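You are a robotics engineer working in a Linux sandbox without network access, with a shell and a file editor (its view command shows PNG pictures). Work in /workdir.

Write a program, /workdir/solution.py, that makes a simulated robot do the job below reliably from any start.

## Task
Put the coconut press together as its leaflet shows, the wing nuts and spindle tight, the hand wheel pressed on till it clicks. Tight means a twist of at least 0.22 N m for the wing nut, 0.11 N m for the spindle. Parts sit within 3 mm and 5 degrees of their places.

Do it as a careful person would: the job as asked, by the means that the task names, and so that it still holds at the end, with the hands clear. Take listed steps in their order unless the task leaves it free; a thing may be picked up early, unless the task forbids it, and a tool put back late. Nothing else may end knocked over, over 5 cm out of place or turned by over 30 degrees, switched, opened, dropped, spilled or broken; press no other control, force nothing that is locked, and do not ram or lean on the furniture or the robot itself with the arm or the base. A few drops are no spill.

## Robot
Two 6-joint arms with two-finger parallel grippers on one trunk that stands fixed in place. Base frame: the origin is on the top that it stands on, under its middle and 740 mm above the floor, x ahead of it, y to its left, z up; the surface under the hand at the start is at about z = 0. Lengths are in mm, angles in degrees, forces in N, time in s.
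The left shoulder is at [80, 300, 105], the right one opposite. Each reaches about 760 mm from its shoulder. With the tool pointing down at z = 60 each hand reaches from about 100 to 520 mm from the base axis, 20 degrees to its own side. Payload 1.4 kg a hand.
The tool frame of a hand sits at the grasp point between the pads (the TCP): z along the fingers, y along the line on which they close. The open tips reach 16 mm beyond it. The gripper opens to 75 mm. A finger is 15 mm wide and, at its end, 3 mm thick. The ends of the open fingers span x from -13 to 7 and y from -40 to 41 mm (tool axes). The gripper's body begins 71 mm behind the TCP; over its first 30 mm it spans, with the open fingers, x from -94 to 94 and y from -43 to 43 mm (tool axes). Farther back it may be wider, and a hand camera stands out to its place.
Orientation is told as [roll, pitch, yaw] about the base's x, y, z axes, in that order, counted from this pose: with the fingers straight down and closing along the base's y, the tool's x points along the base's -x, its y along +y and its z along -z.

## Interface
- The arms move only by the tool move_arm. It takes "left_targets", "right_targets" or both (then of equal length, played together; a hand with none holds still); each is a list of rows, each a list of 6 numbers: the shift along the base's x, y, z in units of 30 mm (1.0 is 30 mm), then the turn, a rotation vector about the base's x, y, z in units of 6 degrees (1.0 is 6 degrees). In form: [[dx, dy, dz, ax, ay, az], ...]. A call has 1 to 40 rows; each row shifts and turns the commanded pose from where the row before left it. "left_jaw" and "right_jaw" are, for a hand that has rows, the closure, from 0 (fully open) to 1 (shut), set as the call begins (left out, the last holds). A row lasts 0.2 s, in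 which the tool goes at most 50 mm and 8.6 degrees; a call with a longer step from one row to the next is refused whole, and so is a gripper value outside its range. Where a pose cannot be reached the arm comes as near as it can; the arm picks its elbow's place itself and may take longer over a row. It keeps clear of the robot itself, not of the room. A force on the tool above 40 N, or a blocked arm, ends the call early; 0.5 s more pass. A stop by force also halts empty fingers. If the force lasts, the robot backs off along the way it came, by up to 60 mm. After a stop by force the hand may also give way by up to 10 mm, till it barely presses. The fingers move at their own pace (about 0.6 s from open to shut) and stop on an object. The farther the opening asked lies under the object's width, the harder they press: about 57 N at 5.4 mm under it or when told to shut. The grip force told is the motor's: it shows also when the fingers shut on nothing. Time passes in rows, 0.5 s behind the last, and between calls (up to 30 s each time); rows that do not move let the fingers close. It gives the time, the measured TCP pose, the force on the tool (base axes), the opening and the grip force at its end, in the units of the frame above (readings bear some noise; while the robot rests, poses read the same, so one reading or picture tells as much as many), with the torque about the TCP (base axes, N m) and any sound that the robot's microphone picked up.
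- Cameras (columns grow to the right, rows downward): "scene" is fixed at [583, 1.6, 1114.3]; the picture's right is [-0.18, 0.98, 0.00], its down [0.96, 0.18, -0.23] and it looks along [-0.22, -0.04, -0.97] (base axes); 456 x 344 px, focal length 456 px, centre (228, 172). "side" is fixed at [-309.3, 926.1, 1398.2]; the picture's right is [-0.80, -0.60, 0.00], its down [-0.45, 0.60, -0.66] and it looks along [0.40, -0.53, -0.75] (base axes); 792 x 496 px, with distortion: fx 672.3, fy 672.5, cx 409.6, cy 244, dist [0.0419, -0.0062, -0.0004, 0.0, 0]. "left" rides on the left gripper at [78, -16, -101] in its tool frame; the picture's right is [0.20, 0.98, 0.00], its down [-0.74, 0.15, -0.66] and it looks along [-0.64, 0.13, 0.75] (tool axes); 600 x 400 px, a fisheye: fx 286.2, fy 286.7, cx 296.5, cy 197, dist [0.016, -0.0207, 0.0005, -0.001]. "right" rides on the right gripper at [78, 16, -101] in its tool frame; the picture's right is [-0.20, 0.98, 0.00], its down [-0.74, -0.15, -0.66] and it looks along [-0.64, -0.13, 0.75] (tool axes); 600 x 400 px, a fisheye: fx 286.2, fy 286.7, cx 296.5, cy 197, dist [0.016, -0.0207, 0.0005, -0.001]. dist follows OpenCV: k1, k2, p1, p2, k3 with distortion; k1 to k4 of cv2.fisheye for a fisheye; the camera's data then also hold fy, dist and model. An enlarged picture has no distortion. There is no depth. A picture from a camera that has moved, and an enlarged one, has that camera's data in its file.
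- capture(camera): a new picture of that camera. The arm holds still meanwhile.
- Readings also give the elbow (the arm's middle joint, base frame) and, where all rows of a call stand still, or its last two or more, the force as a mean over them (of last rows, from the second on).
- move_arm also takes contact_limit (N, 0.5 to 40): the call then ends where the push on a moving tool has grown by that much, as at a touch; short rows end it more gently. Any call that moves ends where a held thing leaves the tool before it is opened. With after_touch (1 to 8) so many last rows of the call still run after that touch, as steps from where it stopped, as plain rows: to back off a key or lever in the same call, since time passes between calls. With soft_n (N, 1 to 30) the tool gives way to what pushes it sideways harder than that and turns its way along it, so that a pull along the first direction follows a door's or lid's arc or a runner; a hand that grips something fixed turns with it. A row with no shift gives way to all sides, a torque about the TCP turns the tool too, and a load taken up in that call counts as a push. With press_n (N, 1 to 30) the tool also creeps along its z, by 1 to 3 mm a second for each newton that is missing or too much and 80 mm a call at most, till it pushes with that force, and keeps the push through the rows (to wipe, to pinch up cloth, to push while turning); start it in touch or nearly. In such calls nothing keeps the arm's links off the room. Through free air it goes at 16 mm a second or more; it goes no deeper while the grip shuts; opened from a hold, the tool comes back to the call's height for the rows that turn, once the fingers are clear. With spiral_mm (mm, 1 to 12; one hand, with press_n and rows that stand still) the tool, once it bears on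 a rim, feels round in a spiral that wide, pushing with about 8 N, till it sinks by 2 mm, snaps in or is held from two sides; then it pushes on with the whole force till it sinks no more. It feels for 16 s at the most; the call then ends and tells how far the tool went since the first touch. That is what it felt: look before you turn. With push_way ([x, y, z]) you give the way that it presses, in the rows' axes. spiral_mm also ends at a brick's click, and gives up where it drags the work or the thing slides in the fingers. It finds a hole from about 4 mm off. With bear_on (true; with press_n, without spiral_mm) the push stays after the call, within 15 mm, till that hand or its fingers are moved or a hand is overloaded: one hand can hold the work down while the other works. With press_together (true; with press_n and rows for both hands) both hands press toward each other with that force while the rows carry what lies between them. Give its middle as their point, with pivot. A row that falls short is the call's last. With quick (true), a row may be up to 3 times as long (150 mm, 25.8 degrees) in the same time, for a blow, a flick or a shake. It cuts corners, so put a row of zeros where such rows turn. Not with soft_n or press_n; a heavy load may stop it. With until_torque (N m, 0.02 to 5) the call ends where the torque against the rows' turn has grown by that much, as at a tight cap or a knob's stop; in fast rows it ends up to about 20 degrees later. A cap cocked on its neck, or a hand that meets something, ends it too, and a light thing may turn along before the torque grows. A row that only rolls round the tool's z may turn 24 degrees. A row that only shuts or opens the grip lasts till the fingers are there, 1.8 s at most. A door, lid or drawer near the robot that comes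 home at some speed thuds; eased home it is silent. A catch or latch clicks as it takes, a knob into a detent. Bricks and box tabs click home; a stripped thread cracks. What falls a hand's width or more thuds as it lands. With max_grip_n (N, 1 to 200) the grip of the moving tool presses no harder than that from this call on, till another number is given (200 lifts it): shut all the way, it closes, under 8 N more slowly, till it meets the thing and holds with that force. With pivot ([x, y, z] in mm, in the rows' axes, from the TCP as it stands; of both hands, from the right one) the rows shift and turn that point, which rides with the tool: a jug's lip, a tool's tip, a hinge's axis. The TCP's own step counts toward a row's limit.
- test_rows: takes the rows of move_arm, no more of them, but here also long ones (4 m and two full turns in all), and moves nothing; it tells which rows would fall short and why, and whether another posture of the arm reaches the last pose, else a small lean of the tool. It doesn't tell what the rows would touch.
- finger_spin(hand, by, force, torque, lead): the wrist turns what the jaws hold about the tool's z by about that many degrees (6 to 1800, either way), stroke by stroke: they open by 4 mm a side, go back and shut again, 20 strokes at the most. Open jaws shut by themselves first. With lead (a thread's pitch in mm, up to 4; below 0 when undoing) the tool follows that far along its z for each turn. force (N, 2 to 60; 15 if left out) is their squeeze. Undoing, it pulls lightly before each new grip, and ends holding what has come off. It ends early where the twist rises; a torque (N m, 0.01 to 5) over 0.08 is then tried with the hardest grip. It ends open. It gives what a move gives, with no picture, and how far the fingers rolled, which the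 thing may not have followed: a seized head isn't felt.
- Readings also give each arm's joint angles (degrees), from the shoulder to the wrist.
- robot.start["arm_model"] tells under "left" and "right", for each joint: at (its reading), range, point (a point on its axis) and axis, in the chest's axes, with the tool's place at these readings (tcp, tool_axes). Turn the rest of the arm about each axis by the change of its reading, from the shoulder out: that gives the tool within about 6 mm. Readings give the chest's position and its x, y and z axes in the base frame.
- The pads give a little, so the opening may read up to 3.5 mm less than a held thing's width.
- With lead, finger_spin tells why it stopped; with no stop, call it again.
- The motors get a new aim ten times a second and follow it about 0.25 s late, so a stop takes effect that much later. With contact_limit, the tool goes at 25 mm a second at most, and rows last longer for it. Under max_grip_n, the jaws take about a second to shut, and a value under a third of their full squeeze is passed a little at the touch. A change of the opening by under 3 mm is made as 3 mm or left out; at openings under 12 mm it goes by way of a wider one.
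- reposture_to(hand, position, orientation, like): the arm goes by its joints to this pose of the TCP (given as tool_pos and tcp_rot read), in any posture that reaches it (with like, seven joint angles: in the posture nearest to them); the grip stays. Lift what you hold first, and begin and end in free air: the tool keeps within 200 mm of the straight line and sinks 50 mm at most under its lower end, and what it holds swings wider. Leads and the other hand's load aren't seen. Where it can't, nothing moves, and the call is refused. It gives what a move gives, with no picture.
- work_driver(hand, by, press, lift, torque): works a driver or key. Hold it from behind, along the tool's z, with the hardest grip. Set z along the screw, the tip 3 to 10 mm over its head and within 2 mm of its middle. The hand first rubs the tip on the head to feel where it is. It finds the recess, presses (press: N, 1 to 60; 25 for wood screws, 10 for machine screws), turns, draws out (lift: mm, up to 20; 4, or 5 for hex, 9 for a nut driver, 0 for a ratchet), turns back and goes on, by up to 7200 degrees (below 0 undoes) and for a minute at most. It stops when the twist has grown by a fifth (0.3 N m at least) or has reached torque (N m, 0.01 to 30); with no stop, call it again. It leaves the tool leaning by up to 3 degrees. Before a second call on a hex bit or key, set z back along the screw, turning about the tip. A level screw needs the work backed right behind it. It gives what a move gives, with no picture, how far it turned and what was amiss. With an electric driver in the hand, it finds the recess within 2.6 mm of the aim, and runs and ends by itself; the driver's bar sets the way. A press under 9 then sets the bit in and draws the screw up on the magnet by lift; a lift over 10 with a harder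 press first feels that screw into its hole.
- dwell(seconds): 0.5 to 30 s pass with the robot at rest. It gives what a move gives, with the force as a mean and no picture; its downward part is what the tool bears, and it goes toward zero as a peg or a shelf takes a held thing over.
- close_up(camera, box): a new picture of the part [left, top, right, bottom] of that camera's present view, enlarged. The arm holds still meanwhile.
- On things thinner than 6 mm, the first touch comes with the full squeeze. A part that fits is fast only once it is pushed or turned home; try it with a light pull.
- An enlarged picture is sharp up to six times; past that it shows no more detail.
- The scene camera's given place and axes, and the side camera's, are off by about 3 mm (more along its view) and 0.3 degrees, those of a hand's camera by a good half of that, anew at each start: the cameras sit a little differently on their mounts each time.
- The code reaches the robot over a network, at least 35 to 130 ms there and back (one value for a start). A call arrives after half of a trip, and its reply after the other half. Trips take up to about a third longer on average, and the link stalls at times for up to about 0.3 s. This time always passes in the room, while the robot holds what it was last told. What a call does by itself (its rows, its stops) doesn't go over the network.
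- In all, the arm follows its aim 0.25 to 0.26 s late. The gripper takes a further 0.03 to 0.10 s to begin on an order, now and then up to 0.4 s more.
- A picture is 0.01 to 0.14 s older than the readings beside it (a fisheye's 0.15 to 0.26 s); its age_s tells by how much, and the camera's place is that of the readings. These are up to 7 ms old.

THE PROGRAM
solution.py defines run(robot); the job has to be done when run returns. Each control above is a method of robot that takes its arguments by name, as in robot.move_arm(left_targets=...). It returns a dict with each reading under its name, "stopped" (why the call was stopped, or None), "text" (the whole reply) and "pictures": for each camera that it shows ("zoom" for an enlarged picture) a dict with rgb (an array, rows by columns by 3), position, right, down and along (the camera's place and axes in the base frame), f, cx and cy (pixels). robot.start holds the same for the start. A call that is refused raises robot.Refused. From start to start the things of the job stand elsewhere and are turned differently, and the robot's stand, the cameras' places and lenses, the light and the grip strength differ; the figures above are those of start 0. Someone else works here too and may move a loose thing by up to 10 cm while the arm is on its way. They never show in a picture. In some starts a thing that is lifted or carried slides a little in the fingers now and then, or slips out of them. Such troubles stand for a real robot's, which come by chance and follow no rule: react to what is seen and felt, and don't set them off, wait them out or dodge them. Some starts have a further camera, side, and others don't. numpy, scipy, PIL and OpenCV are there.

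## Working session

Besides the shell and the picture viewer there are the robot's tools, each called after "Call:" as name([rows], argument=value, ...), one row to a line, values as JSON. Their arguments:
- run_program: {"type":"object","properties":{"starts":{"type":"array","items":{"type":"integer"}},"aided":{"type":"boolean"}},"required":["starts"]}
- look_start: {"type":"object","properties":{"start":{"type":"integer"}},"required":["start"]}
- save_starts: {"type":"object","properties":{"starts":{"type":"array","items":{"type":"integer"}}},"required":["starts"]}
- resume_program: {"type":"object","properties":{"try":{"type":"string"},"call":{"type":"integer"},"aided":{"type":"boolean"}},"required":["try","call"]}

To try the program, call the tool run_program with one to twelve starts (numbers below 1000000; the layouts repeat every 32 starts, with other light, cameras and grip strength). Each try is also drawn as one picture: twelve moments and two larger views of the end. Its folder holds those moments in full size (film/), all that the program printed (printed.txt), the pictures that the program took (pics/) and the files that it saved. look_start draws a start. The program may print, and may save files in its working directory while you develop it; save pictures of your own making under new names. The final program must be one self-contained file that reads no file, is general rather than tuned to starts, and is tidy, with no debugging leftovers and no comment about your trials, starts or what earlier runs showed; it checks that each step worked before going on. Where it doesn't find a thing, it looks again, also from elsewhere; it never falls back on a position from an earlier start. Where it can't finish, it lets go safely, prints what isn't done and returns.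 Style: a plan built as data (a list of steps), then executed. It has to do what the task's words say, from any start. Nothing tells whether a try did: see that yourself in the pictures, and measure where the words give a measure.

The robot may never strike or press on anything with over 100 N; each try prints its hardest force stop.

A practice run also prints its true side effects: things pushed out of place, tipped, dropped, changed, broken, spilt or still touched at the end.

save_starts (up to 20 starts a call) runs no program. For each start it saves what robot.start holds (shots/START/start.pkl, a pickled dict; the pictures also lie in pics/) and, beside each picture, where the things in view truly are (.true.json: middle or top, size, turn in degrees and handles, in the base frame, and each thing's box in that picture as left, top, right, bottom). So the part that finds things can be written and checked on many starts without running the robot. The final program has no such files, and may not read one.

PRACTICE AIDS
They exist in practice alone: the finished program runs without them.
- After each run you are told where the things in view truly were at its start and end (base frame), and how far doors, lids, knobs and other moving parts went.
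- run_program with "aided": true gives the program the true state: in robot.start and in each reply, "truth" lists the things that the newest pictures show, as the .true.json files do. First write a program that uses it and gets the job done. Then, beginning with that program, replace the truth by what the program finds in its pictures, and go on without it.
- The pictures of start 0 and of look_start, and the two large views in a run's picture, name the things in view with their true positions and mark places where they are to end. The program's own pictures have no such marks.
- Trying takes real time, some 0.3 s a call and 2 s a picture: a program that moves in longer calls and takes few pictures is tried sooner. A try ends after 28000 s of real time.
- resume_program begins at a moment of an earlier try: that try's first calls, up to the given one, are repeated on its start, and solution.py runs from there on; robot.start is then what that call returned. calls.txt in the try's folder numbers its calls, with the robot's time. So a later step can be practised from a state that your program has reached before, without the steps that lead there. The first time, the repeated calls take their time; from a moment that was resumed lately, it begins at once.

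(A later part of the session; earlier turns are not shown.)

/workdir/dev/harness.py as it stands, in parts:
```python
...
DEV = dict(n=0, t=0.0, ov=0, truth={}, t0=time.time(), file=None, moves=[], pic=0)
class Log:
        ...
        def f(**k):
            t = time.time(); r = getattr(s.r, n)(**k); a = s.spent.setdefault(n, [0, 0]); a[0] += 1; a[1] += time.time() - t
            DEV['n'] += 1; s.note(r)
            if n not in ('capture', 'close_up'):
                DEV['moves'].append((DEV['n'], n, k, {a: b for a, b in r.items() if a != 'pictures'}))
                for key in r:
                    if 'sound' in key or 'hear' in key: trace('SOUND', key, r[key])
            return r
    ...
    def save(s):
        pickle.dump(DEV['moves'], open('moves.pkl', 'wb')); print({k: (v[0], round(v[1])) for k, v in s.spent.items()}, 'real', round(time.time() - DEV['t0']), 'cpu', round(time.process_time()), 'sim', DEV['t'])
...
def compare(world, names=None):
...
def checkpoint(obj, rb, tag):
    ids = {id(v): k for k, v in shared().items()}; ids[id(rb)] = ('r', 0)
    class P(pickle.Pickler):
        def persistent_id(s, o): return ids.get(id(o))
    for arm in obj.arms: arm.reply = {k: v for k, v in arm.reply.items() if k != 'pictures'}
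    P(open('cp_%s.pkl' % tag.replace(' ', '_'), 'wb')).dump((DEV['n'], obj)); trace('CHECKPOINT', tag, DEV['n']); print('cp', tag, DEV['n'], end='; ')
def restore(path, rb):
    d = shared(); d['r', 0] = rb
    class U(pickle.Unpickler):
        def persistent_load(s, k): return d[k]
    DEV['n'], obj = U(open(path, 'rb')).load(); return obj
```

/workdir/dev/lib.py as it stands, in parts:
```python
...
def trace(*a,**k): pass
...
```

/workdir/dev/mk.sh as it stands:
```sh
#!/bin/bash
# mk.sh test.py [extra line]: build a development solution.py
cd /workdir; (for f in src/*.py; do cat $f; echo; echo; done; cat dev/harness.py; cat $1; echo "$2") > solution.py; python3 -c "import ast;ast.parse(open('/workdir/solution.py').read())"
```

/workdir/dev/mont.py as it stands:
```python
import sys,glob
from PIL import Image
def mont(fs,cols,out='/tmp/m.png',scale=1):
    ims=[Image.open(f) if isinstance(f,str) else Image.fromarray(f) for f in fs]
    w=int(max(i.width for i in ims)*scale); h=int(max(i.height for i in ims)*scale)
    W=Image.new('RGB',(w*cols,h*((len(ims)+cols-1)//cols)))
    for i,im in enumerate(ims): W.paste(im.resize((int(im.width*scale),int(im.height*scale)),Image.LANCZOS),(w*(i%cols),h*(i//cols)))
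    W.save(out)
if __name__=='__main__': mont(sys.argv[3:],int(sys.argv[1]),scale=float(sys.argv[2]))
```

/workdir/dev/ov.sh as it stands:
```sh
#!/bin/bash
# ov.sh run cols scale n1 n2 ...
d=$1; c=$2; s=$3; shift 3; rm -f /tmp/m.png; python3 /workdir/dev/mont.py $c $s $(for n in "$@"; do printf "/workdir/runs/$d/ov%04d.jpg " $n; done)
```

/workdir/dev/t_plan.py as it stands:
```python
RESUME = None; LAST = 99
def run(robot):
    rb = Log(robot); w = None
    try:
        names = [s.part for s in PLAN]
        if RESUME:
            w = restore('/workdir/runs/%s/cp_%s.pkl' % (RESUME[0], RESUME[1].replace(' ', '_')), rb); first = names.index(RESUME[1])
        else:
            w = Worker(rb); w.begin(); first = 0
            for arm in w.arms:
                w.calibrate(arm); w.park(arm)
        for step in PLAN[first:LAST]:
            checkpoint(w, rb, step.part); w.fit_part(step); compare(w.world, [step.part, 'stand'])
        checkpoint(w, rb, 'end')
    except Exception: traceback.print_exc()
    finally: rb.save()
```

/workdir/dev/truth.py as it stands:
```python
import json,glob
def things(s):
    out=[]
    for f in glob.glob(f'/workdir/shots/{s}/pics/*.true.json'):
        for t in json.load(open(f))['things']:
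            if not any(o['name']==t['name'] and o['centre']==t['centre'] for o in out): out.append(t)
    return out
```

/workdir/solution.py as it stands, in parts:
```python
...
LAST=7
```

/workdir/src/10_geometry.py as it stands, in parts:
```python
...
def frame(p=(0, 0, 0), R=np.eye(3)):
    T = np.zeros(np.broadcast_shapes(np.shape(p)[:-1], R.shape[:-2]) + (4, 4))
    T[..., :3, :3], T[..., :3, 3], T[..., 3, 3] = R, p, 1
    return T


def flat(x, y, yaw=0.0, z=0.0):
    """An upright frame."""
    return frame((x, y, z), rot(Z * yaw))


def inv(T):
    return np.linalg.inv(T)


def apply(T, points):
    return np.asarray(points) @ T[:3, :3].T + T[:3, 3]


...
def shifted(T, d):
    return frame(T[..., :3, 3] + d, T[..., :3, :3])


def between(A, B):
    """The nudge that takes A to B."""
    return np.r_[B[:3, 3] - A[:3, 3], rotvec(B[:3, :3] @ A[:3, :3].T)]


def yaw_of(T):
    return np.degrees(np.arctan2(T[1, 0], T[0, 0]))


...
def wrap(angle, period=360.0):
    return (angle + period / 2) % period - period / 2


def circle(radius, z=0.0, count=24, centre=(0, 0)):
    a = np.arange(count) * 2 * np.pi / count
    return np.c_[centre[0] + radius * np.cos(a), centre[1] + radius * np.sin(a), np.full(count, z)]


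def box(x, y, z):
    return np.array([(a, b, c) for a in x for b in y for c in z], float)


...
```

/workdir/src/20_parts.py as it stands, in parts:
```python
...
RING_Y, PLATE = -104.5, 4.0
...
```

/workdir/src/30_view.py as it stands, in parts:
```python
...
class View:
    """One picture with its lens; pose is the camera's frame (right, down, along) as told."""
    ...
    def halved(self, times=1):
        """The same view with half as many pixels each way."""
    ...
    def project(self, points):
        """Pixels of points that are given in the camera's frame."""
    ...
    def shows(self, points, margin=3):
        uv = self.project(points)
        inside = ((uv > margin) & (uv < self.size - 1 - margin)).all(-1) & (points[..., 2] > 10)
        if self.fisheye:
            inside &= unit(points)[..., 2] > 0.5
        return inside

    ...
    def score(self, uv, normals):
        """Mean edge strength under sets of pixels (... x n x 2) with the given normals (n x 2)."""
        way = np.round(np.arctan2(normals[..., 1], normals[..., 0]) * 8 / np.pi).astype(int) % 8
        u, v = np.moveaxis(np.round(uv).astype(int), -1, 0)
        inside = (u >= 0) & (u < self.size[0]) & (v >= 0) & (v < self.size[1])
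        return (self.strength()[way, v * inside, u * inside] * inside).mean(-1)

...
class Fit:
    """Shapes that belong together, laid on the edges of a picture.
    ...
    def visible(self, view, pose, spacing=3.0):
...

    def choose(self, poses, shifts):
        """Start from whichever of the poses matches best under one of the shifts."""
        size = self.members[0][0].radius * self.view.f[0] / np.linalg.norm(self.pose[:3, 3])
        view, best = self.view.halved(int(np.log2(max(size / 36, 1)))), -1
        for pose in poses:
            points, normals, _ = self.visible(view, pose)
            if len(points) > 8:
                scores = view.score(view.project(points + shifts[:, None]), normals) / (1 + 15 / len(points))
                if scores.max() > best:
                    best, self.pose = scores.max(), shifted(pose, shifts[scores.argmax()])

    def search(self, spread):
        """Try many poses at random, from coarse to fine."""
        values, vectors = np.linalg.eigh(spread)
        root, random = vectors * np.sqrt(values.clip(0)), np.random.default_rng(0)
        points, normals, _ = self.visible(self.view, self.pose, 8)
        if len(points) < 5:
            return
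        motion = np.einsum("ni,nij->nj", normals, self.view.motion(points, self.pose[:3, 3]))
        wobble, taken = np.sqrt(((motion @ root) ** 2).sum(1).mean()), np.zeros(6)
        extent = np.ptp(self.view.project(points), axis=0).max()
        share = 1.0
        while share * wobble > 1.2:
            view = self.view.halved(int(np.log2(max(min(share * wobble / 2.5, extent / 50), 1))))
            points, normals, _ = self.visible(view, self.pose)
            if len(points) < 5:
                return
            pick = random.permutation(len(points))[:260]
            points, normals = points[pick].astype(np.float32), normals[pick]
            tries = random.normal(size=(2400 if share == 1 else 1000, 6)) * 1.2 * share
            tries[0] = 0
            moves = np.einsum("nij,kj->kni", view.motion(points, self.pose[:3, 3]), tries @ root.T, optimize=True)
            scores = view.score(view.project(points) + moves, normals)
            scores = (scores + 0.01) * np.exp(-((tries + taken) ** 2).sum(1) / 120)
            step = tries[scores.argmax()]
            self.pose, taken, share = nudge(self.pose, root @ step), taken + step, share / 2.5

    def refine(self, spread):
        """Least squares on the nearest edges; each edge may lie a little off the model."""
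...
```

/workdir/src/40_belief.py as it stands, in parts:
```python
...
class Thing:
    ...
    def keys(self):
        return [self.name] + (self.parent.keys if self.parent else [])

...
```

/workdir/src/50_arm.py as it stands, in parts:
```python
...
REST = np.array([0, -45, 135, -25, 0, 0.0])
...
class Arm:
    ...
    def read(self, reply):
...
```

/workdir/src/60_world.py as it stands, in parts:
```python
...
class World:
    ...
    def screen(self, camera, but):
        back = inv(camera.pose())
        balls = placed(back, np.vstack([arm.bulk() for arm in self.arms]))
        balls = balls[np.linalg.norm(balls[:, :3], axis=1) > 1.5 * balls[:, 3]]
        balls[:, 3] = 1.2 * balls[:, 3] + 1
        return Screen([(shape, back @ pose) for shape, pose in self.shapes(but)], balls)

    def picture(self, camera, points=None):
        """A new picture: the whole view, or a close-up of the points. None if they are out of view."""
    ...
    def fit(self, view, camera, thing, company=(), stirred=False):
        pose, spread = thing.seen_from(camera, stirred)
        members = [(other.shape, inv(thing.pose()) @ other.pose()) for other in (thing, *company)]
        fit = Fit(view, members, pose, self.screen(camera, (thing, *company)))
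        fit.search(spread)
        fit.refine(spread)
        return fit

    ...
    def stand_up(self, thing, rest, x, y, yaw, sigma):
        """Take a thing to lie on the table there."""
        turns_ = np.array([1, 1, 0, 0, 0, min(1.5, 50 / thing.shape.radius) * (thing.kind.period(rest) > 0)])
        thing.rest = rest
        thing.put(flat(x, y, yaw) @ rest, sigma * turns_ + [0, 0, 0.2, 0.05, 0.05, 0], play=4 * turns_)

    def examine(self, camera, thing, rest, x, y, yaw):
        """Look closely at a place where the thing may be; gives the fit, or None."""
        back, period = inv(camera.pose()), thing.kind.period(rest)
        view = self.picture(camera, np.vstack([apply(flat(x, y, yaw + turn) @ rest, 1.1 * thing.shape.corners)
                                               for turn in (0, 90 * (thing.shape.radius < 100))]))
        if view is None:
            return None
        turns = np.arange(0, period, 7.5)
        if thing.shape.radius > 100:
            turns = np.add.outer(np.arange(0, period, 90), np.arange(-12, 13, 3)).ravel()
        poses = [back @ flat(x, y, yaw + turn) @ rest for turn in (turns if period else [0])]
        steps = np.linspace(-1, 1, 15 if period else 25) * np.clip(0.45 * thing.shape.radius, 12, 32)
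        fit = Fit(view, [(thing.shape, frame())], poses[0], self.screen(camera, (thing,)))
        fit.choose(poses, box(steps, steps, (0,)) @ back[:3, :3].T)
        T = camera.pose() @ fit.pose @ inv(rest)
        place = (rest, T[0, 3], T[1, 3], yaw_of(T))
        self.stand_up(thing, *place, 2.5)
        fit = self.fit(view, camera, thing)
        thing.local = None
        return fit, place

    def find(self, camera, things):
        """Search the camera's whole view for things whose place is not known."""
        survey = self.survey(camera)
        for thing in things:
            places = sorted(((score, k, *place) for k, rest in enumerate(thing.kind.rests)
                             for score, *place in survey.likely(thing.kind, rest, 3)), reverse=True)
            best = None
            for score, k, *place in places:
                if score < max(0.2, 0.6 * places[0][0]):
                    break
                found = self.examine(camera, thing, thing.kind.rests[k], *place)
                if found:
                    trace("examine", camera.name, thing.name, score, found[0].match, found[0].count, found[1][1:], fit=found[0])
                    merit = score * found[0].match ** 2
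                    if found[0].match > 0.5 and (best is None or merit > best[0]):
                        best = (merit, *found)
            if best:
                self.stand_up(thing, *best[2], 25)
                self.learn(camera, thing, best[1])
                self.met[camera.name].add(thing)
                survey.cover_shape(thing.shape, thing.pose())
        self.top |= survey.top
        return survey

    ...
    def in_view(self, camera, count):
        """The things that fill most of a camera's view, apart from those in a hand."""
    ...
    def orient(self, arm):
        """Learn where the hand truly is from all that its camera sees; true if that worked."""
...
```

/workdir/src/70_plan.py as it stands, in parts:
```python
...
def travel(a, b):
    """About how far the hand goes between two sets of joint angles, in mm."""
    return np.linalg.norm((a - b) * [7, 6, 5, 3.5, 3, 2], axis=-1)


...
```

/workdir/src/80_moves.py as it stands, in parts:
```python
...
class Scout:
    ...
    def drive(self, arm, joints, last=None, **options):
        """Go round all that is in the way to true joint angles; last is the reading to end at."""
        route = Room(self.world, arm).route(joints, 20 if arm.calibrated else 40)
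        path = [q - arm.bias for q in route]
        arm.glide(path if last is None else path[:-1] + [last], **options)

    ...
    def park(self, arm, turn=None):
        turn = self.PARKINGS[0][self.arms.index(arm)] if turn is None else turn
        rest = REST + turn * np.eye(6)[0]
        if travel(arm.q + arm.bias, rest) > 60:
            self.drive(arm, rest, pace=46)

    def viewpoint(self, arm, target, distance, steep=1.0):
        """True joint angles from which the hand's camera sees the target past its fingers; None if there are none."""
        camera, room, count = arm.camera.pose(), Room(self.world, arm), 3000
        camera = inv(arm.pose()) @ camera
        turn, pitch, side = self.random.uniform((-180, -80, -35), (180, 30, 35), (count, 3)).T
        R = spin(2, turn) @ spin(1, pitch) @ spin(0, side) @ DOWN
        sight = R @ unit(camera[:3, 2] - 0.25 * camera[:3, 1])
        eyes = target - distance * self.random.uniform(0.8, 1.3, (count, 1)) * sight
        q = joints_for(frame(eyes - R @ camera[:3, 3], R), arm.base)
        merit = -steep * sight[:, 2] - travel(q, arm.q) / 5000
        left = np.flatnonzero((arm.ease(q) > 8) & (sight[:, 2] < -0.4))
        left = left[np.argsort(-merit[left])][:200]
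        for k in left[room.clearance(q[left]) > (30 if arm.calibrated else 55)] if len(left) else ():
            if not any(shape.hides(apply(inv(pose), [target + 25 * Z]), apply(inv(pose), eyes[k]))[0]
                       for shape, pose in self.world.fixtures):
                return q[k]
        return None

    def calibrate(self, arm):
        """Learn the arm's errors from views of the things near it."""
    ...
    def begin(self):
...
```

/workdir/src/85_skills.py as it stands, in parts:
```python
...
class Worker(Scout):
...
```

View /tmp/m.png

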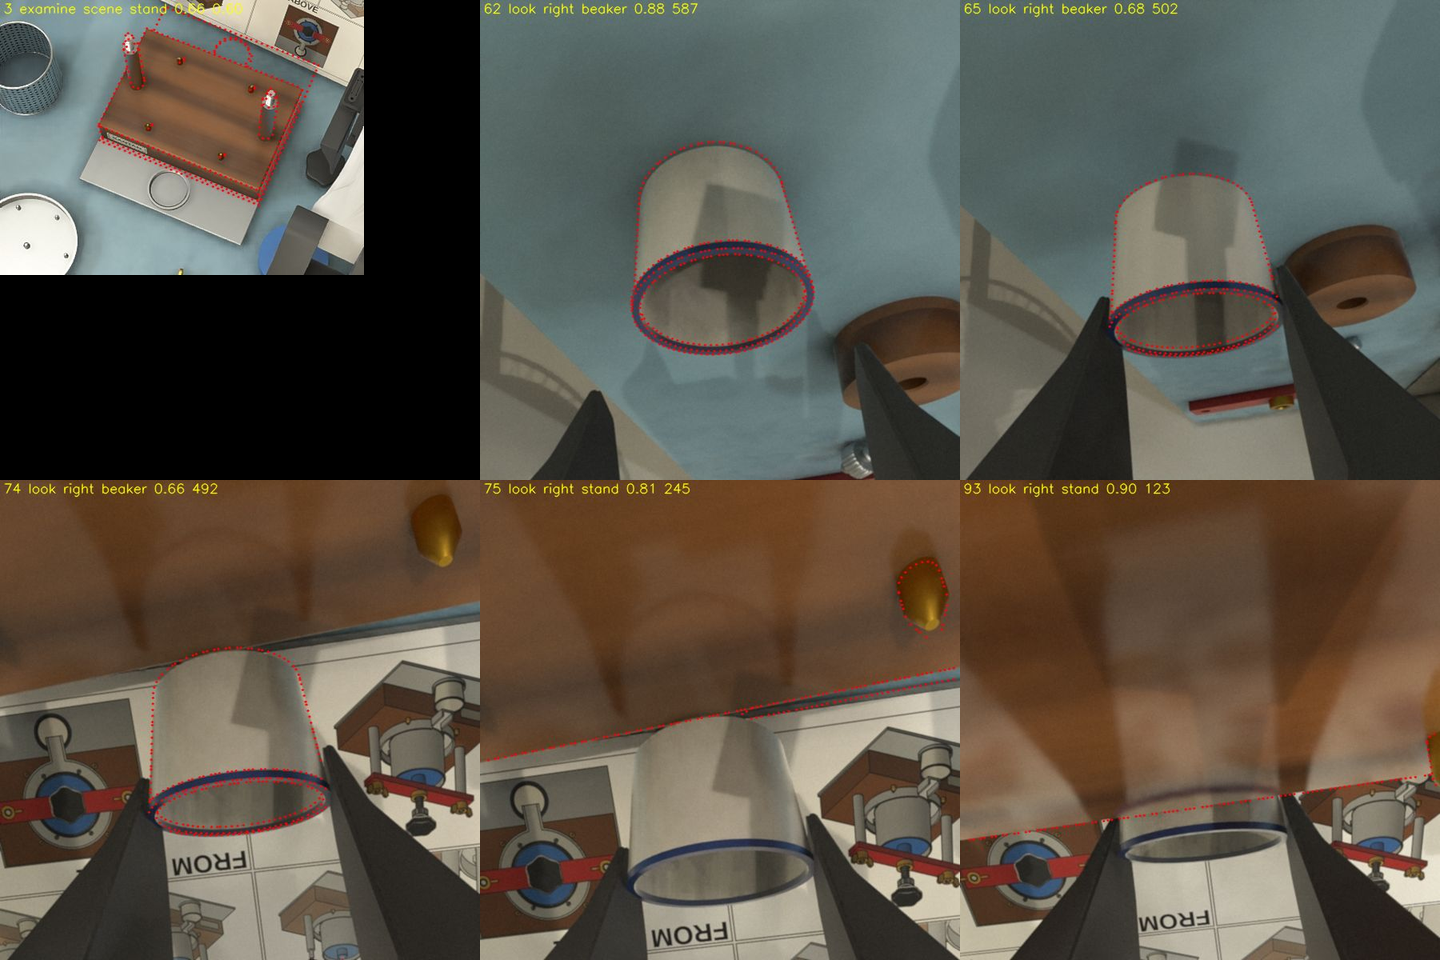

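```bash
cd /workdir && python3 - <<'EOF'
p='/workdir/src/30_view.py'; s=open(p).read()
a=s.index("    def choose("); b=s.index("    def search(")
s=s[:a]+'''    def rank(self, poses, shifts):
        """The poses, each under the shift that suits it best, from the best match to the worst."""
        size = self.members[0][0].radius * self.view.f[0] / np.linalg.norm(self.pose[:3, 3])
        view, found = self.view.halved(int(np.log2(max(size / 36, 1)))), []
        for pose in poses:
            points, normals, _ = self.visible(view, pose)
            if len(points) > 8:
                scores = view.score(view.project(points + shifts[:, None]), normals) / (1 + 15 / len(points))
                found.append((scores.max(), shifted(pose, shifts[scores.argmax()])))
        return [pose for _, pose in sorted(found, key=lambda entry: -entry[0])]

'''+s[b:]
open(p,'w').write(s)
p='/workdir/src/60_world.py'; s=open(p).read()
a=s.index("    def examine("); b=s.index("    def find(")
s=s[:a]+'''    def examine(self, camera, thing, rest, x, y, yaw):
        """Look closely at a place where the thing may be; gives the best fit and its place, or None."""
        back, period, large = inv(camera.pose()), thing.kind.period(rest), thing.shape.radius > 100
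        view = self.picture(camera, np.vstack([apply(flat(x, y, yaw + turn) @ rest, 1.1 * thing.shape.corners)
                                               for turn in ((0, 180) if large else (0, 90, 180, 270))]))
        if view is None:
            return None
        angles = np.add.outer(np.arange(0, period, 90), np.arange(-12, 13, 3)) if large else np.arange(0, period or 1, 7.5)
        poses = [back @ flat(x, y, yaw + angle) @ rest for angle in angles.ravel()]
        steps = np.linspace(-1, 1, 15 if period else 25) * np.clip(0.45 * thing.shape.radius, 12, 32)
        rough, found = Fit(view, [(thing.shape, frame())], poses[0], self.screen(camera, (thing,))), []
        for pose in rough.rank(poses, box(steps, steps, (0,)) @ back[:3, :3].T):
            T = camera.pose() @ pose @ inv(rest)
            if len(found) < 3 and all(abs(wrap(yaw_of(T) - place[3], period)) > 20 for _, place in found):
                place = (rest, T[0, 3], T[1, 3], yaw_of(T))
                self.stand_up(thing, *place, 2.5)
                found.append((self.fit(view, camera, thing), place))
        thing.local = None
        return max(found, key=lambda entry: entry[0].match * entry[0].count / (entry[0].count + 40), default=None)

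'''+s[b:]
open(p,'w').write(s)
EOF
cat > dev/t_collect.py <<'EOF'
def run(robot):
    rb = Log(robot); data = []
    try:
        w = Worker(rb); w.begin(); W = w.world
        for arm in w.arms:
            w.calibrate(arm); w.park(arm)
        compare(W)
        def shot(arm, name, points):
            lens = W.lenses[arm.name]; P = apply(inv(arm.camera.pose()), points); P = P[lens.shows(P, 0)]
            if len(P) < 2: return
            uv = lens.project(P); half = min(max(50, 0.6 * np.ptp(uv, axis=0).max()), 150); mid = ((uv.min(0) + uv.max(0)) / 2).clip(half, lens.size - half)
            p = rb.close_up(camera=arm.name, box=np.r_[mid - half, mid + half].round().astype(int).tolist())['pictures']['zoom']
            p = {k: p[k] for k in p.keys()}; p['rgb'] = cv2.imencode('.jpg', np.array(p['rgb']), [cv2.IMWRITE_JPEG_QUALITY, 97, cv2.IMWRITE_JPEG_SAMPLING_FACTOR, cv2.IMWRITE_JPEG_SAMPLING_FACTOR_444])[1]
            data.append(dict(arm=arm.name, name=name, q=arm.q.copy(), slack=arm.slack.copy(), wander=W.belief[arm.keys[1]].copy(), pic=p, view=DEV['view']))
        DEV['view'] = 0
        for arm in w.arms:
            jobs = []
            for name, th in W.things.items():
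                if not th.known or name in ('leaflet',): continue
                T = th.pose()
                if name == 'stand':
                    for c in ((0, RING_Y, 8), (90, 0, 170), (-90, 0, 170), (0, 0, 52)): jobs += [(name, apply(T, c))] * 3
                elif np.linalg.norm(T[:2, 3] - arm.base[:2]) <= min(np.linalg.norm(T[:2, 3] - a.base[:2]) for a in w.arms):
                    jobs += [(name, apply(T, th.shape.centre))] * (2 if name == 'block' else 4 if 'nut' in name else 6)
            for k, (name, c) in enumerate(jobs):
                q = None
                for t in range(4):
                    if q is None: q = w.viewpoint(arm, c, 185 + 25 * t, steep=[-0.3, 0, 0.2][k % 3], scatter=0.25)
                if q is None: continue
                try: w.drive(arm, q, still=2)
                except Trouble as e: trace('trouble', e); continue
                DEV['view'] += 1; W.orient(arm); th = W[name]
                if name == 'stand':
                    shot(arm, name, c + box((-35, 35), (-35, 35), (-20, 20)))
                    shot(arm, name, apply(th.pose(), th.shape.corners))
                else: shot(arm, name, apply(th.pose(), th.shape.corners))
                for o in W.in_view(arm.camera, 3):
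                    if o is not th: shot(arm, o.name, apply(o.pose(), o.shape.corners))
            w.park(arm)
        compare(W); w.data = data
        checkpoint(w, rb, 'end')
    except Exception: traceback.print_exc()
    finally: rb.save()
EOF
python3 - <<'EOF'
p='/workdir/src/80_moves.py'; s=open(p).read()
s=s.replace("def viewpoint(self, arm, target, distance, steep=1.0):","def viewpoint(self, arm, target, distance, steep=1.0, scatter=0.0):")
s=s.replace("merit = -steep * sight[:, 2] - travel(q, arm.q) / 5000","merit = -steep * sight[:, 2] - travel(q, arm.q) / 5000 * (not scatter) + scatter * self.random.random(count)")
open(p,'w').write(s)
EOF
dev/mk.sh dev/t_collect.py
```

```text
(no output)
```

Call:
run_program(starts=[0,3,12,22], aided=true)

```text
start 0: the program ran to its end; ended at 514 s after 518 calls; force stops 0; side effects: none; picture: runs/018_start0/film.png
truly, at the start (base frame, mm): press stand middle [360.0, -46.0, 91.0], turned -88.0 degrees; drip pan middle [319.0, 173.0, 10.0], turned -87.0 degrees; sieve disc middle [278.0, 321.0, 11.0], turned 144.0 degrees; pulp bag middle [545.0, 313.0, 33.0], turned -112.0 degrees; press cylinder middle [477.0, 151.0, 44.0], turned -4.0 degrees; piston middle [401.0, -257.0, 23.0], turned -3.0 degrees; crossbar middle [514.0, -261.0, 11.0], turned -85.0 degrees; enamel beaker middle [322.0, -446.0, 19.0], turned 90.0 degrees; wing nut middle [418.0, -414.0, 12.0], turned -105.0 degrees; wing nut middle [588.0, -306.0, 12.0], turned -75.0 degrees; spindle middle [185.0, -444.0, 12.0], turned -134.0 degrees; hand wheel middle [173.0, -358.0, 13.0], turned -73.0 degrees; spindle block middle [310.0, -360.0, 14.0], turned 90.0 degrees; cross divider middle [340.0, 466.0, 35.0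], turned 0.0 degrees; locking peg middle [510.0, 475.0, 46.0], turned 90.0 degrees; end wall middle [340.0, 508.0, 35.0], turned 0.0 degrees
truly, at the end (base frame, mm): press stand middle [360.0, -46.0, 91.0], turned -88.0 degrees; drip pan middle [319.0, 173.0, 10.0], turned -87.0 degrees; sieve disc middle [278.0, 321.0, 11.0], turned 144.0 degrees; pulp bag middle [545.0, 313.0, 33.0], turned -112.0 degrees; press cylinder middle [477.0, 151.0, 44.0], turned -4.0 degrees; piston middle [401.0, -257.0, 23.0], turned -3.0 degrees; crossbar middle [514.0, -261.0, 11.0], turned -85.0 degrees; enamel beaker middle [322.0, -446.0, 19.0], turned 90.0 degrees; wing nut middle [418.0, -414.0, 12.0], turned -105.0 degrees; wing nut middle [588.0, -306.0, 12.0], turned -75.0 degrees; spindle middle [185.0, -444.0, 12.0], turned -134.0 degrees; hand wheel middle [173.0, -358.0, 13.0], turned -73.0 degrees; spindle block middle [310.0, -360.0, 14.0], turned 90.0 degrees; end wall middle [340.0, 508.0, 35.0], turned 0.0 degrees; cross divider middle [340.0, 550.0, 35.0], turned 0.0 degrees; cross divider middle [340.0, 466.0, 35.0], turned 0.0 degrees
truly, parts that move: floor fan vanes turns from 0 (shut) to 180 (open) degrees: 0 at the start, 0 to 0 on the way, 0 at the end
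cp end 518; {'capture': (96, 80), 'close_up': (322, 245), 'move_arm': (100, 286)} real 644 cpu 36 sim 514.4

start 3: the program ran to its end; ended at 577 s after 521 calls; force stops 0; side effects: none; picture: runs/018_start3/film.png
truly, at the start (base frame, mm): press stand middle [387.0, -66.0, 91.0], turned -85.0 degrees; drip pan middle [166.0, 69.0, 10.0], turned 163.0 degrees; sieve disc middle [222.0, 350.0, 11.0], turned -30.0 degrees; pulp bag middle [395.0, 337.0, 33.0], turned -54.0 degrees; press cylinder middle [357.0, 173.0, 44.0], turned -65.0 degrees; piston middle [300.0, -255.0, 23.0], turned -90.0 degrees; crossbar middle [597.0, -394.0, 11.0], turned 96.0 degrees; enamel beaker middle [202.0, -433.0, 19.0], turned -97.0 degrees; wing nut middle [214.0, -297.0, 12.0], turned -11.0 degrees; wing nut middle [202.0, -142.0, 12.0], turned 10.0 degrees; spindle middle [475.0, -356.0, 12.0], turned -162.0 degrees; hand wheel middle [429.0, -239.0, 13.0], turned 113.0 degrees; spindle block middle [310.0, -360.0, 14.0], turned 90.0 degrees; cross divider middle [340.0, 466.0, 35.0], turned 0.0 degrees; locking peg middle [510.0, 475.0, 46.0], turned 90.0 degrees; end wall middle [340.0, 508.0, 35.0], turned 0.0 degrees
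truly, at the end (base frame, mm): press stand middle [387.0, -66.0, 91.0], turned -85.0 degrees; drip pan middle [166.0, 69.0, 10.0], turned 163.0 degrees; sieve disc middle [222.0, 350.0, 11.0], turned -30.0 degrees; pulp bag middle [395.0, 337.0, 33.0], turned -54.0 degrees; press cylinder middle [357.0, 173.0, 44.0], turned -65.0 degrees; piston middle [300.0, -255.0, 23.0], turned -90.0 degrees; crossbar middle [597.0, -394.0, 11.0], turned 96.0 degrees; enamel beaker middle [202.0, -433.0, 19.0], turned -97.0 degrees; wing nut middle [214.0, -297.0, 12.0], turned -11.0 degrees; wing nut middle [202.0, -142.0, 12.0], turned 10.0 degrees; spindle middle [475.0, -356.0, 12.0], turned -162.0 degrees; hand wheel middle [429.0, -239.0, 13.0], turned 113.0 degrees; cross divider middle [340.0, 550.0, 35.0], turned 0.0 degrees; end wall middle [340.0, 508.0, 35.0], turned 0.0 degrees; cross divider middle [340.0, 466.0, 35.0], turned 0.0 degrees; cross divider middle [340.0, 592.0, 35.0], turned 0.0 degrees
truly, parts that move: floor fan vanes turns from 0 (shut) to 180 (open) degrees: 0 at the start, 0 to 0 on the way, 0 at the end
cp end 521; {'capture': (97, 80), 'close_up': (322, 247), 'move_arm': (102, 324)} real 684 cpu 37 sim 576.5

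start 12: the program ran to its end; ended at 563 s after 536 calls; force stops 0; side effects: none; picture: runs/018_start12/film.png
truly, at the start (base frame, mm): press stand middle [238.0, 5.0, 91.0], turned -3.0 degrees; drip pan middle [269.0, 226.0, 10.0], turned -102.0 degrees; sieve disc middle [230.0, 384.0, 11.0], turned -109.0 degrees; pulp bag middle [505.0, 365.0, 33.0], turned -60.0 degrees; press cylinder middle [437.0, 177.0, 44.0], turned -81.0 degrees; piston middle [169.0, -189.0, 23.0], turned -147.0 degrees; crossbar middle [545.0, -327.0, 11.0], turned 44.0 degrees; enamel beaker middle [376.0, -223.0, 19.0], turned 37.0 degrees; wing nut middle [375.0, -309.0, 12.0], turned 103.0 degrees; wing nut middle [284.0, -222.0, 12.0], turned -120.0 degrees; spindle middle [394.0, -411.0, 12.0], turned 131.0 degrees; hand wheel middle [185.0, -314.0, 13.0], turned 179.0 degrees; spindle block middle [260.0, -310.0, 14.0], turned 90.0 degrees; locking peg middle [460.0, 525.0, 46.0], turned 90.0 degrees; cross divider middle [290.0, 516.0, 35.0], turned 0.0 degrees; locking peg middle [460.0, 575.0, 46.0], turned 90.0 degrees
truly, at the end (base frame, mm): press stand middle [238.0, 5.0, 91.0], turned -3.0 degrees; drip pan middle [269.0, 226.0, 10.0], turned -102.0 degrees; sieve disc middle [230.0, 384.0, 11.0], turned -109.0 degrees; pulp bag middle [505.0, 365.0, 33.0], turned -60.0 degrees; press cylinder middle [437.0, 177.0, 44.0], turned -81.0 degrees; piston middle [169.0, -189.0, 23.0], turned -147.0 degrees; crossbar middle [545.0, -327.0, 11.0], turned 44.0 degrees; enamel beaker middle [376.0, -223.0, 19.0], turned 37.0 degrees; wing nut middle [375.0, -309.0, 12.0], turned 103.0 degrees; wing nut middle [284.0, -222.0, 12.0],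 turned -120.0 degrees; spindle middle [394.0, -411.0, 12.0], turned 131.0 degrees; hand wheel middle [185.0, -314.0, 13.0], turned 179.0 degrees; cross divider middle [290.0, 516.0, 35.0], turned 0.0 degrees; end wall middle [290.0, 558.0, 35.0], turned 0.0 degrees; cross divider middle [290.0, 600.0, 35.0], turned 0.0 degrees; cross divider middle [290.0, 642.0, 35.0], turned 0.0 degrees
cp end 536; {'capture': (99, 88), 'close_up': (334, 278), 'move_arm': (103, 304)} real 706 cpu 39 sim 563.1

start 22: the program ran to its end; ended at 582 s after 535 calls; force stops 0; side effects: none; picture: runs/018_start22/film.png
truly, at the start (base frame, mm): press stand middle [287.0, -99.0, 91.0], turned -172.0 degrees; drip pan middle [212.0, 140.0, 10.0], turned -99.0 degrees; sieve disc middle [208.0, 312.0, 11.0], turned 75.0 degrees; pulp bag middle [444.0, 305.0, 33.0], turned -29.0 degrees; press cylinder middle [384.0, 136.0, 44.0], turned -82.0 degrees; piston middle [321.0, -406.0, 23.0], turned -160.0 degrees; crossbar middle [435.0, -393.0, 11.0], turned -88.0 degrees; enamel beaker middle [272.0, -279.0, 19.0], turned 29.0 degrees; wing nut middle [187.0, -543.0, 12.0], turned -168.0 degrees; wing nut middle [37.0, -149.0, 12.0], turned 133.0 degrees; spindle middle [458.0, -536.0, 12.0], turned -123.0 degrees; hand wheel middle [177.0, -304.0, 13.0], turned 31.0 degrees; locking peg middle [410.0, 425.0, 46.0], turned 90.0 degrees; locking peg middle [410.0, 475.0, 46.0], turned 90.0 degrees; cross divider middle [240.0, 416.0, 35.0], turned 0.0 degrees; peg holder middle [410.0, 500.0, 24.0], turned -90.0 degrees
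truly, at the end (base frame, mm): press stand middle [287.0, -99.0, 91.0], turned -172.0 degrees; drip pan middle [212.0, 140.0, 10.0], turned -99.0 degrees; sieve disc middle [208.0, 312.0, 11.0], turned 75.0 degrees; pulp bag middle [444.0, 305.0, 33.0], turned -29.0 degrees; press cylinder middle [384.0, 136.0, 44.0], turned -82.0 degrees; piston middle [321.0, -406.0, 23.0], turned -160.0 degrees; crossbar middle [435.0, -393.0, 11.0], turned -88.0 degrees; enamel beaker middle [272.0, -279.0, 19.0], turned 29.0 degrees; wing nut middle [187.0, -543.0, 12.0], turned -168.0 degrees; wing nut middle [37.0, -149.0, 12.0], turned 133.0 degrees; spindle middle [458.0, -536.0, 12.0], turned -123.0 degrees; hand wheel middle [177.0, -304.0, 13.0], turned 31.0 degrees; locking peg middle [410.0, 525.0, 46.0], turned 90.0 degrees; cross divider middle [240.0, 542.0, 35.0], turned 0.0 degrees; cross divider middle [240.0, 500.0, 35.0], turned 0.0 degrees; locking peg middle [410.0, 575.0, 46.0], turned 90.0 degrees
truly, parts that move: floor fan vanes turns from 0 (shut) to 180 (open) degrees: 0 at the start, 0 to 0 on the way, 0 at the end
cp end 535; {'capture': (98, 82), 'close_up': (336, 241), 'move_arm': (101, 338)} real 704 cpu 46 sim 582.1
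```

```bash
cd /workdir && ls runs | tail -5 && for s in 0 3 12 22; do echo == $s; grep cmp runs/018_start$s/trace.txt | tail -14 | cut -c1-110; grep -c trouble runs/018_start$s/trace.txt; done
```

```text
017_start3
018_start0
018_start12
018_start22
018_start3
== 0
518 514 cmp stand [361.39 -46.12 91.02] err [1.39 -0.12 0.02] yaw -87.69 -88.00 lean 0.34 0 at 518
518 514 cmp leaflet [646.95 -26.02 131.59] err [2.95 -1.02 -1.41] yaw -0.13 -90.00 lean 0.08 0 at 469
518 514 cmp pan [321.04 172.98 9.95] err [2.04 -0.02 -0.05] yaw -87.08 -87.00 lean 0.03 0 at 518
518 514 cmp crossbar [517.09 -260.87 10.54] err [3.09 0.13 -0.46] yaw 94.63 -85.00 lean 0.04 0 at 518
518 514 cmp piston [404.18 -256.90 22.96] err [3.18 0.10 -0.04] yaw 0.00 -3.00 lean 0.03 0 at 518
518 514 cmp sieve [279.87 321.80 10.10] err [1.87 0.80 -0.90] yaw -0.00 144.00 lean 0.01 0 at 518
518 514 cmp bag [546.86 313.31 32.77] err [1.86 0.31 -0.23] yaw 0.00 -112.00 lean 0.02 0 at 518
518 514 cmp cylinder [479.56 151.43 43.07] err [2.56 0.43 -0.93] yaw 0.00 -4.00 lean 0.07 0 at 518
518 514 cmp block [312.83 -360.79 13.73] err [2.83 -0.79 -0.27] yaw -0.00 90.00 lean 0.06 0 at 518
518 514 cmp beaker [325.11 -447.31 19.45] err [3.11 -1.31 0.45] yaw 0.00 90.00 lean 0.03 0 at 518
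518 514 cmp wheel [175.65 -358.30 12.90] err [2.65 -0.30 -0.10] yaw 17.04 -73.00 lean 0.02 0 at 518
518 514 cmp first nut [590.60 -306.32 11.50] err [2.60 -0.32 -0.50] yaw -74.90 -75.00 lean 0.01 0 at 518
518 514 cmp second nut [421.39 -414.96 11.77] err [3.39 -0.96 -0.23] yaw 74.89 -105.00 lean 0.01 0 at 518
518 514 cmp spindle [187.94 -444.73 11.52] err [2.94 -0.73 -0.48] yaw -16.28 -134.00 lean 81.62 82 at 518
0
== 3
521 576 cmp stand [383.01 -65.37 90.86] err [-3.99 0.63 -0.14] yaw -85.45 -85.00 lean 0.25 0 at 521
521 576 cmp leaflet [644.88 -16.66 131.60] err [-3.12 1.34 -1.40] yaw 0.44 -90.00 lean 0.09 0 at 520
521 576 cmp pan [161.78 68.93 9.55] err [-4.22 -0.07 -0.45] yaw 163.50 163.00 lean 0.06 0 at 521
521 576 cmp crossbar [594.03 -394.96 10.46] err [-2.97 -0.96 -0.54] yaw 95.61 96.00 lean 0.09 0 at 521
521 576 cmp piston [296.58 -255.51 23.05] err [-3.42 -0.51 0.05] yaw -0.00 -90.00 lean 0.04 0 at 521
521 576 cmp sieve [217.19 350.83 10.16] err [-4.81 0.83 -0.84] yaw -0.00 -30.00 lean 0.03 0 at 521
521 576 cmp bag [391.03 337.93 33.04] err [-3.97 0.93 0.04] yaw -0.00 -54.00 lean 0.02 0 at 521
521 576 cmp cylinder [353.63 173.31 43.41] err [-3.37 0.31 -0.59] yaw -0.00 -65.00 lean 0.05 0 at 521
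521 576 cmp block [306.79 -360.72 13.61] err [-3.21 -0.72 -0.39] yaw -0.00 90.00 lean 0.02 0 at 520
521 576 cmp beaker [198.77 -433.60 19.56] err [-3.23 -0.60 0.56] yaw 0.00 -97.00 lean 0.02 0 at 521
521 576 cmp wheel [425.43 -239.16 12.28] err [-3.57 -0.16 -0.72] yaw 22.64 113.00 lean 0.01 0 at 521
521 576 cmp first nut [198.28 -141.89 11.71] err [-3.72 0.11 -0.29] yaw 10.31 10.00 lean 0.00 0 at 521
521 576 cmp second nut [210.08 -297.58 11.90] err [-3.92 -0.58 -0.10] yaw 168.21 -11.00 lean 0.00 0 at 521
521 576 cmp spindle [436.85 -215.92 11.73] err [-38.15 140.08 -0.27] yaw 22.31 -162.00 lean 81.60 82 at 521
0
== 12
536 563 cmp stand [235.56 1.82 90.92] err [-2.44 -3.18 -0.08] yaw -3.26 -3.00 lean 0.10 0 at 536
536 563 cmp leaflet [592.95 19.72 131.56] err [-1.05 -5.28 -1.44] yaw -0.34 -90.00 lean 0.09 0 at 480
536 563 cmp pan [267.53 223.71 9.99] err [-1.47 -2.29 -0.01] yaw -102.22 -102.00 lean 0.08 0 at 536
536 563 cmp crossbar [542.25 -331.02 10.77] err [-2.75 -4.02 -0.23] yaw 43.78 44.00 lean 0.08 0 at 536
536 563 cmp piston [165.67 -191.24 23.07] err [-3.33 -2.24 0.07] yaw -0.00 -147.00 lean 0.05 0 at 536
536 563 cmp sieve [229.09 382.04 10.04] err [-0.91 -1.96 -0.96] yaw -0.00 -109.00 lean 0.03 0 at 536
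536 563 cmp bag [504.39 361.51 32.92] err [-0.61 -3.49 -0.08] yaw -0.00 -60.00 lean 0.03 0 at 536
536 563 cmp cylinder [435.75 174.17 43.30] err [-1.25 -2.83 -0.70] yaw -0.00 -81.00 lean 0.09 0 at 536
536 563 cmp block [256.84 -313.16 13.78] err [-3.16 -3.16 -0.22] yaw -0.00 90.00 lean 0.04 0 at 535
536 563 cmp beaker [373.54 -225.80 19.42] err [-2.46 -2.80 0.42] yaw -0.00 37.00 lean 0.01 0 at 536
536 563 cmp wheel [182.00 -316.92 12.27] err [-3.00 -2.92 -0.73] yaw 28.30 179.00 lean 0.00 0 at 536
536 563 cmp first nut [281.14 -225.59 11.67] err [-2.86 -3.59 -0.33] yaw 60.21 -120.00 lean 0.01 0 at 536
536 563 cmp second nut [372.42 -312.16 11.79] err [-2.58 -3.16 -0.21] yaw -77.31 103.00 lean 0.00 0 at 536
536 563 cmp spindle [390.83 -414.81 11.58] err [-3.17 -3.81 -0.42] yaw -44.13 131.00 lean 81.61 81 at 536
0
== 22
535 582 cmp stand [280.96 -102.83 90.78] err [-6.04 -3.83 -0.22] yaw -171.82 -172.00 lean 0.23 0 at 535
535 582 cmp leaflet [541.18 -120.36 131.49] err [-2.82 -45.36 -1.51] yaw -0.13 -90.00 lean 0.01 0 at 519
535 582 cmp pan [206.66 135.78 9.93] err [-5.34 -4.22 -0.07] yaw -98.92 -99.00 lean 0.01 0 at 535
535 582 cmp crossbar [428.50 -398.01 10.77] err [-6.50 -5.01 -0.23] yaw 91.97 -88.00 lean 0.08 0 at 535
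535 582 cmp piston [314.35 -410.55 22.77] err [-6.65 -4.55 -0.23] yaw -0.00 -160.00 lean 0.02 0 at 535
535 582 cmp sieve [202.92 307.84 10.09] err [-5.08 -4.16 -0.91] yaw 0.00 75.00 lean 0.02 0 at 535
535 582 cmp bag [438.25 300.56 33.08] err [-5.75 -4.44 0.08] yaw 0.00 -29.00 lean 0.03 0 at 535
535 582 cmp cylinder [378.60 132.03 43.31] err [-5.40 -3.97 -0.69] yaw 0.00 -82.00 lean 0.04 0 at 535
535 582 cmp block [203.28 -414.70 13.70] err [-6.72 -4.70 -0.30] yaw 0.00 90.00 lean 0.02 0 at 534
535 582 cmp beaker [266.04 -283.43 19.47] err [-5.96 -4.43 0.47] yaw 0.00 29.00 lean 0.02 0 at 535
535 582 cmp wheel [499.29 -413.96 12.15] err [322.29 -109.96 -0.85] yaw 32.24 31.00 lean 0.00 0 at 535
535 582 cmp first nut [180.32 -548.40 11.85] err [-6.68 -5.40 -0.15] yaw 12.09 -168.00 lean 0.01 0 at 535
535 582 cmp second nut [30.69 -152.82 11.97] err [-6.31 -3.82 -0.03] yaw 132.54 133.00 lean 0.00 0 at 535
535 582 cmp spindle [437.35 -483.67 11.66] err [-20.65 52.33 -0.34] yaw -98.04 -123.00 lean 81.60 82 at 535
0
```

```bash
cd /workdir && cat > dev/data.py <<'EOF'
exec(open('/workdir/dev/lib.py').read())
_t=trace; exec(open('/workdir/dev/harness.py').read()); trace=_t
BAD={(3,'spindle'),(22,'spindle'),(22,'wheel')}
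def load(s,run='018'):
    w=restore(f'/workdir/runs/{run}_start{s}/cp_end.pkl',None); W=w.world; out=[]
    for d in w.data:
        if (s,d['name']) in BAD or d['name']=='leaflet': continue
        d['s']=s; d['w']=w; out.append(d)
    return out
def setup(d):
    w=d['w']; W=w.world; arm=[a for a in w.arms if a.name==d['arm']][0]
    for a in w.arms: a.q=REST.copy(); a.gap=75
    arm.q=d['q']; arm.slack=d['slack']; W.belief.x[W.belief.at[arm.keys[1]]]=d['wander']
    p=dict(d['pic']); p['rgb']=cv2.imdecode(p['rgb'],1)
    return W,arm,W[d['name']],View(p)
def crop(fit,size=500,spacing=9,margin=15,dots=True):
    uv=fit.view.project(fit.visible(fit.view,fit.pose,3)[0]); lo=np.maximum(uv.min(0)-margin,0).astype(int); hi=(uv.max(0)+margin).astype(int)
    im=fit.view.rgb[lo[1]:hi[1],lo[0]:hi[0]].clip(0,255).astype(np.uint8); s=size/max(im.shape[:2]); im=cv2.resize(im,None,fx=s,fy=s,interpolation=cv2.INTER_CUBIC)
    if dots:
        for u,v in (fit.view.project(fit.visible(fit.view,fit.pose,spacing)[0])-lo+.5)*s-.5: cv2.circle(im,(int(u*16),int(v*16)),16,(255,0,0),-1,cv2.LINE_AA,4)
    return im
def quick(d,sig=(1.2,1.2,1.2,.3,.3,.3)):
    W,arm,th,v=setup(d); pose=inv(arm.camera.pose())@th.pose()
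    f=Fit(v,[(th.shape,frame())],pose,W.screen(arm.camera,(th,))); S=np.diag(np.square(sig)); f.search(S); f.refine(S); f.start=pose; return f
EOF
cat > /tmp/a.py <<'EOF'
exec(open('/workdir/dev/data.py').read())
D=sum([load(s) for s in (0,3,12,22)],[])
import collections; print(collections.Counter(d['name'] for d in D))
ims=[]
for name in sys.argv[1:]:
    L=[d for d in D if d['name']==name]; F=[]
    for d in L:
        W,arm,th,v=setup(d); F.append((np.linalg.norm((inv(arm.camera.pose())@th.pose())[:3,3]),d))
    for s in (0,3,12):
        d=min([x for x in F if x[1]['s']==s],key=lambda x:x[0])[1]; f=quick(d); print(name,f.match,f.count,between(f.start,f.pose)); ims.append(crop(f))
mont(ims,3)
EOF
rm -f /tmp/m.png; python3 /tmp/a.py beaker piston "first nut"
```

```text
Counter({'stand': 282, 'crossbar': 180, 'pan': 130, 'piston': 126, 'cylinder': 120, 'bag': 53, 'block': 52, 'sieve': 44, 'beaker': 37, 'spindle': 29, 'wheel': 29, 'second nut': 22, 'first nut': 17})
beaker 0.6069147 603 [ 0.23 -0.15  0.49  0.52 -0.83 -0.2 ]
beaker 0.8770133 543 [ 0.13  0.78 -2.07 -0.21 -0.07  0.07]
beaker 0.5860061 603 [ 0.06 -0.3   1.73  0.64  0.17  0.14]
piston 0.8720674 457 [ 0.22 -0.05  0.29 -0.19 -0.1  -0.06]
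piston 0.9050521 321 [ 0.44  0.45 -0.23 -0.18 -0.39  0.13]
piston 0.918711 440 [-0.46 -0.43 -0.17  0.01 -0.08  0.25]
first nut 0.95987684 275 [-0.02  0.01 -0.13  0.09  0.06 -0.12]
first nut 0.9260763 254 [ 0.18 -0.27  0.77 -0.17  0.02  0.18]
first nut 0.9452892 258 [-0.02 -0.04 -0.57 -0.04 -0.23  0.19]
```

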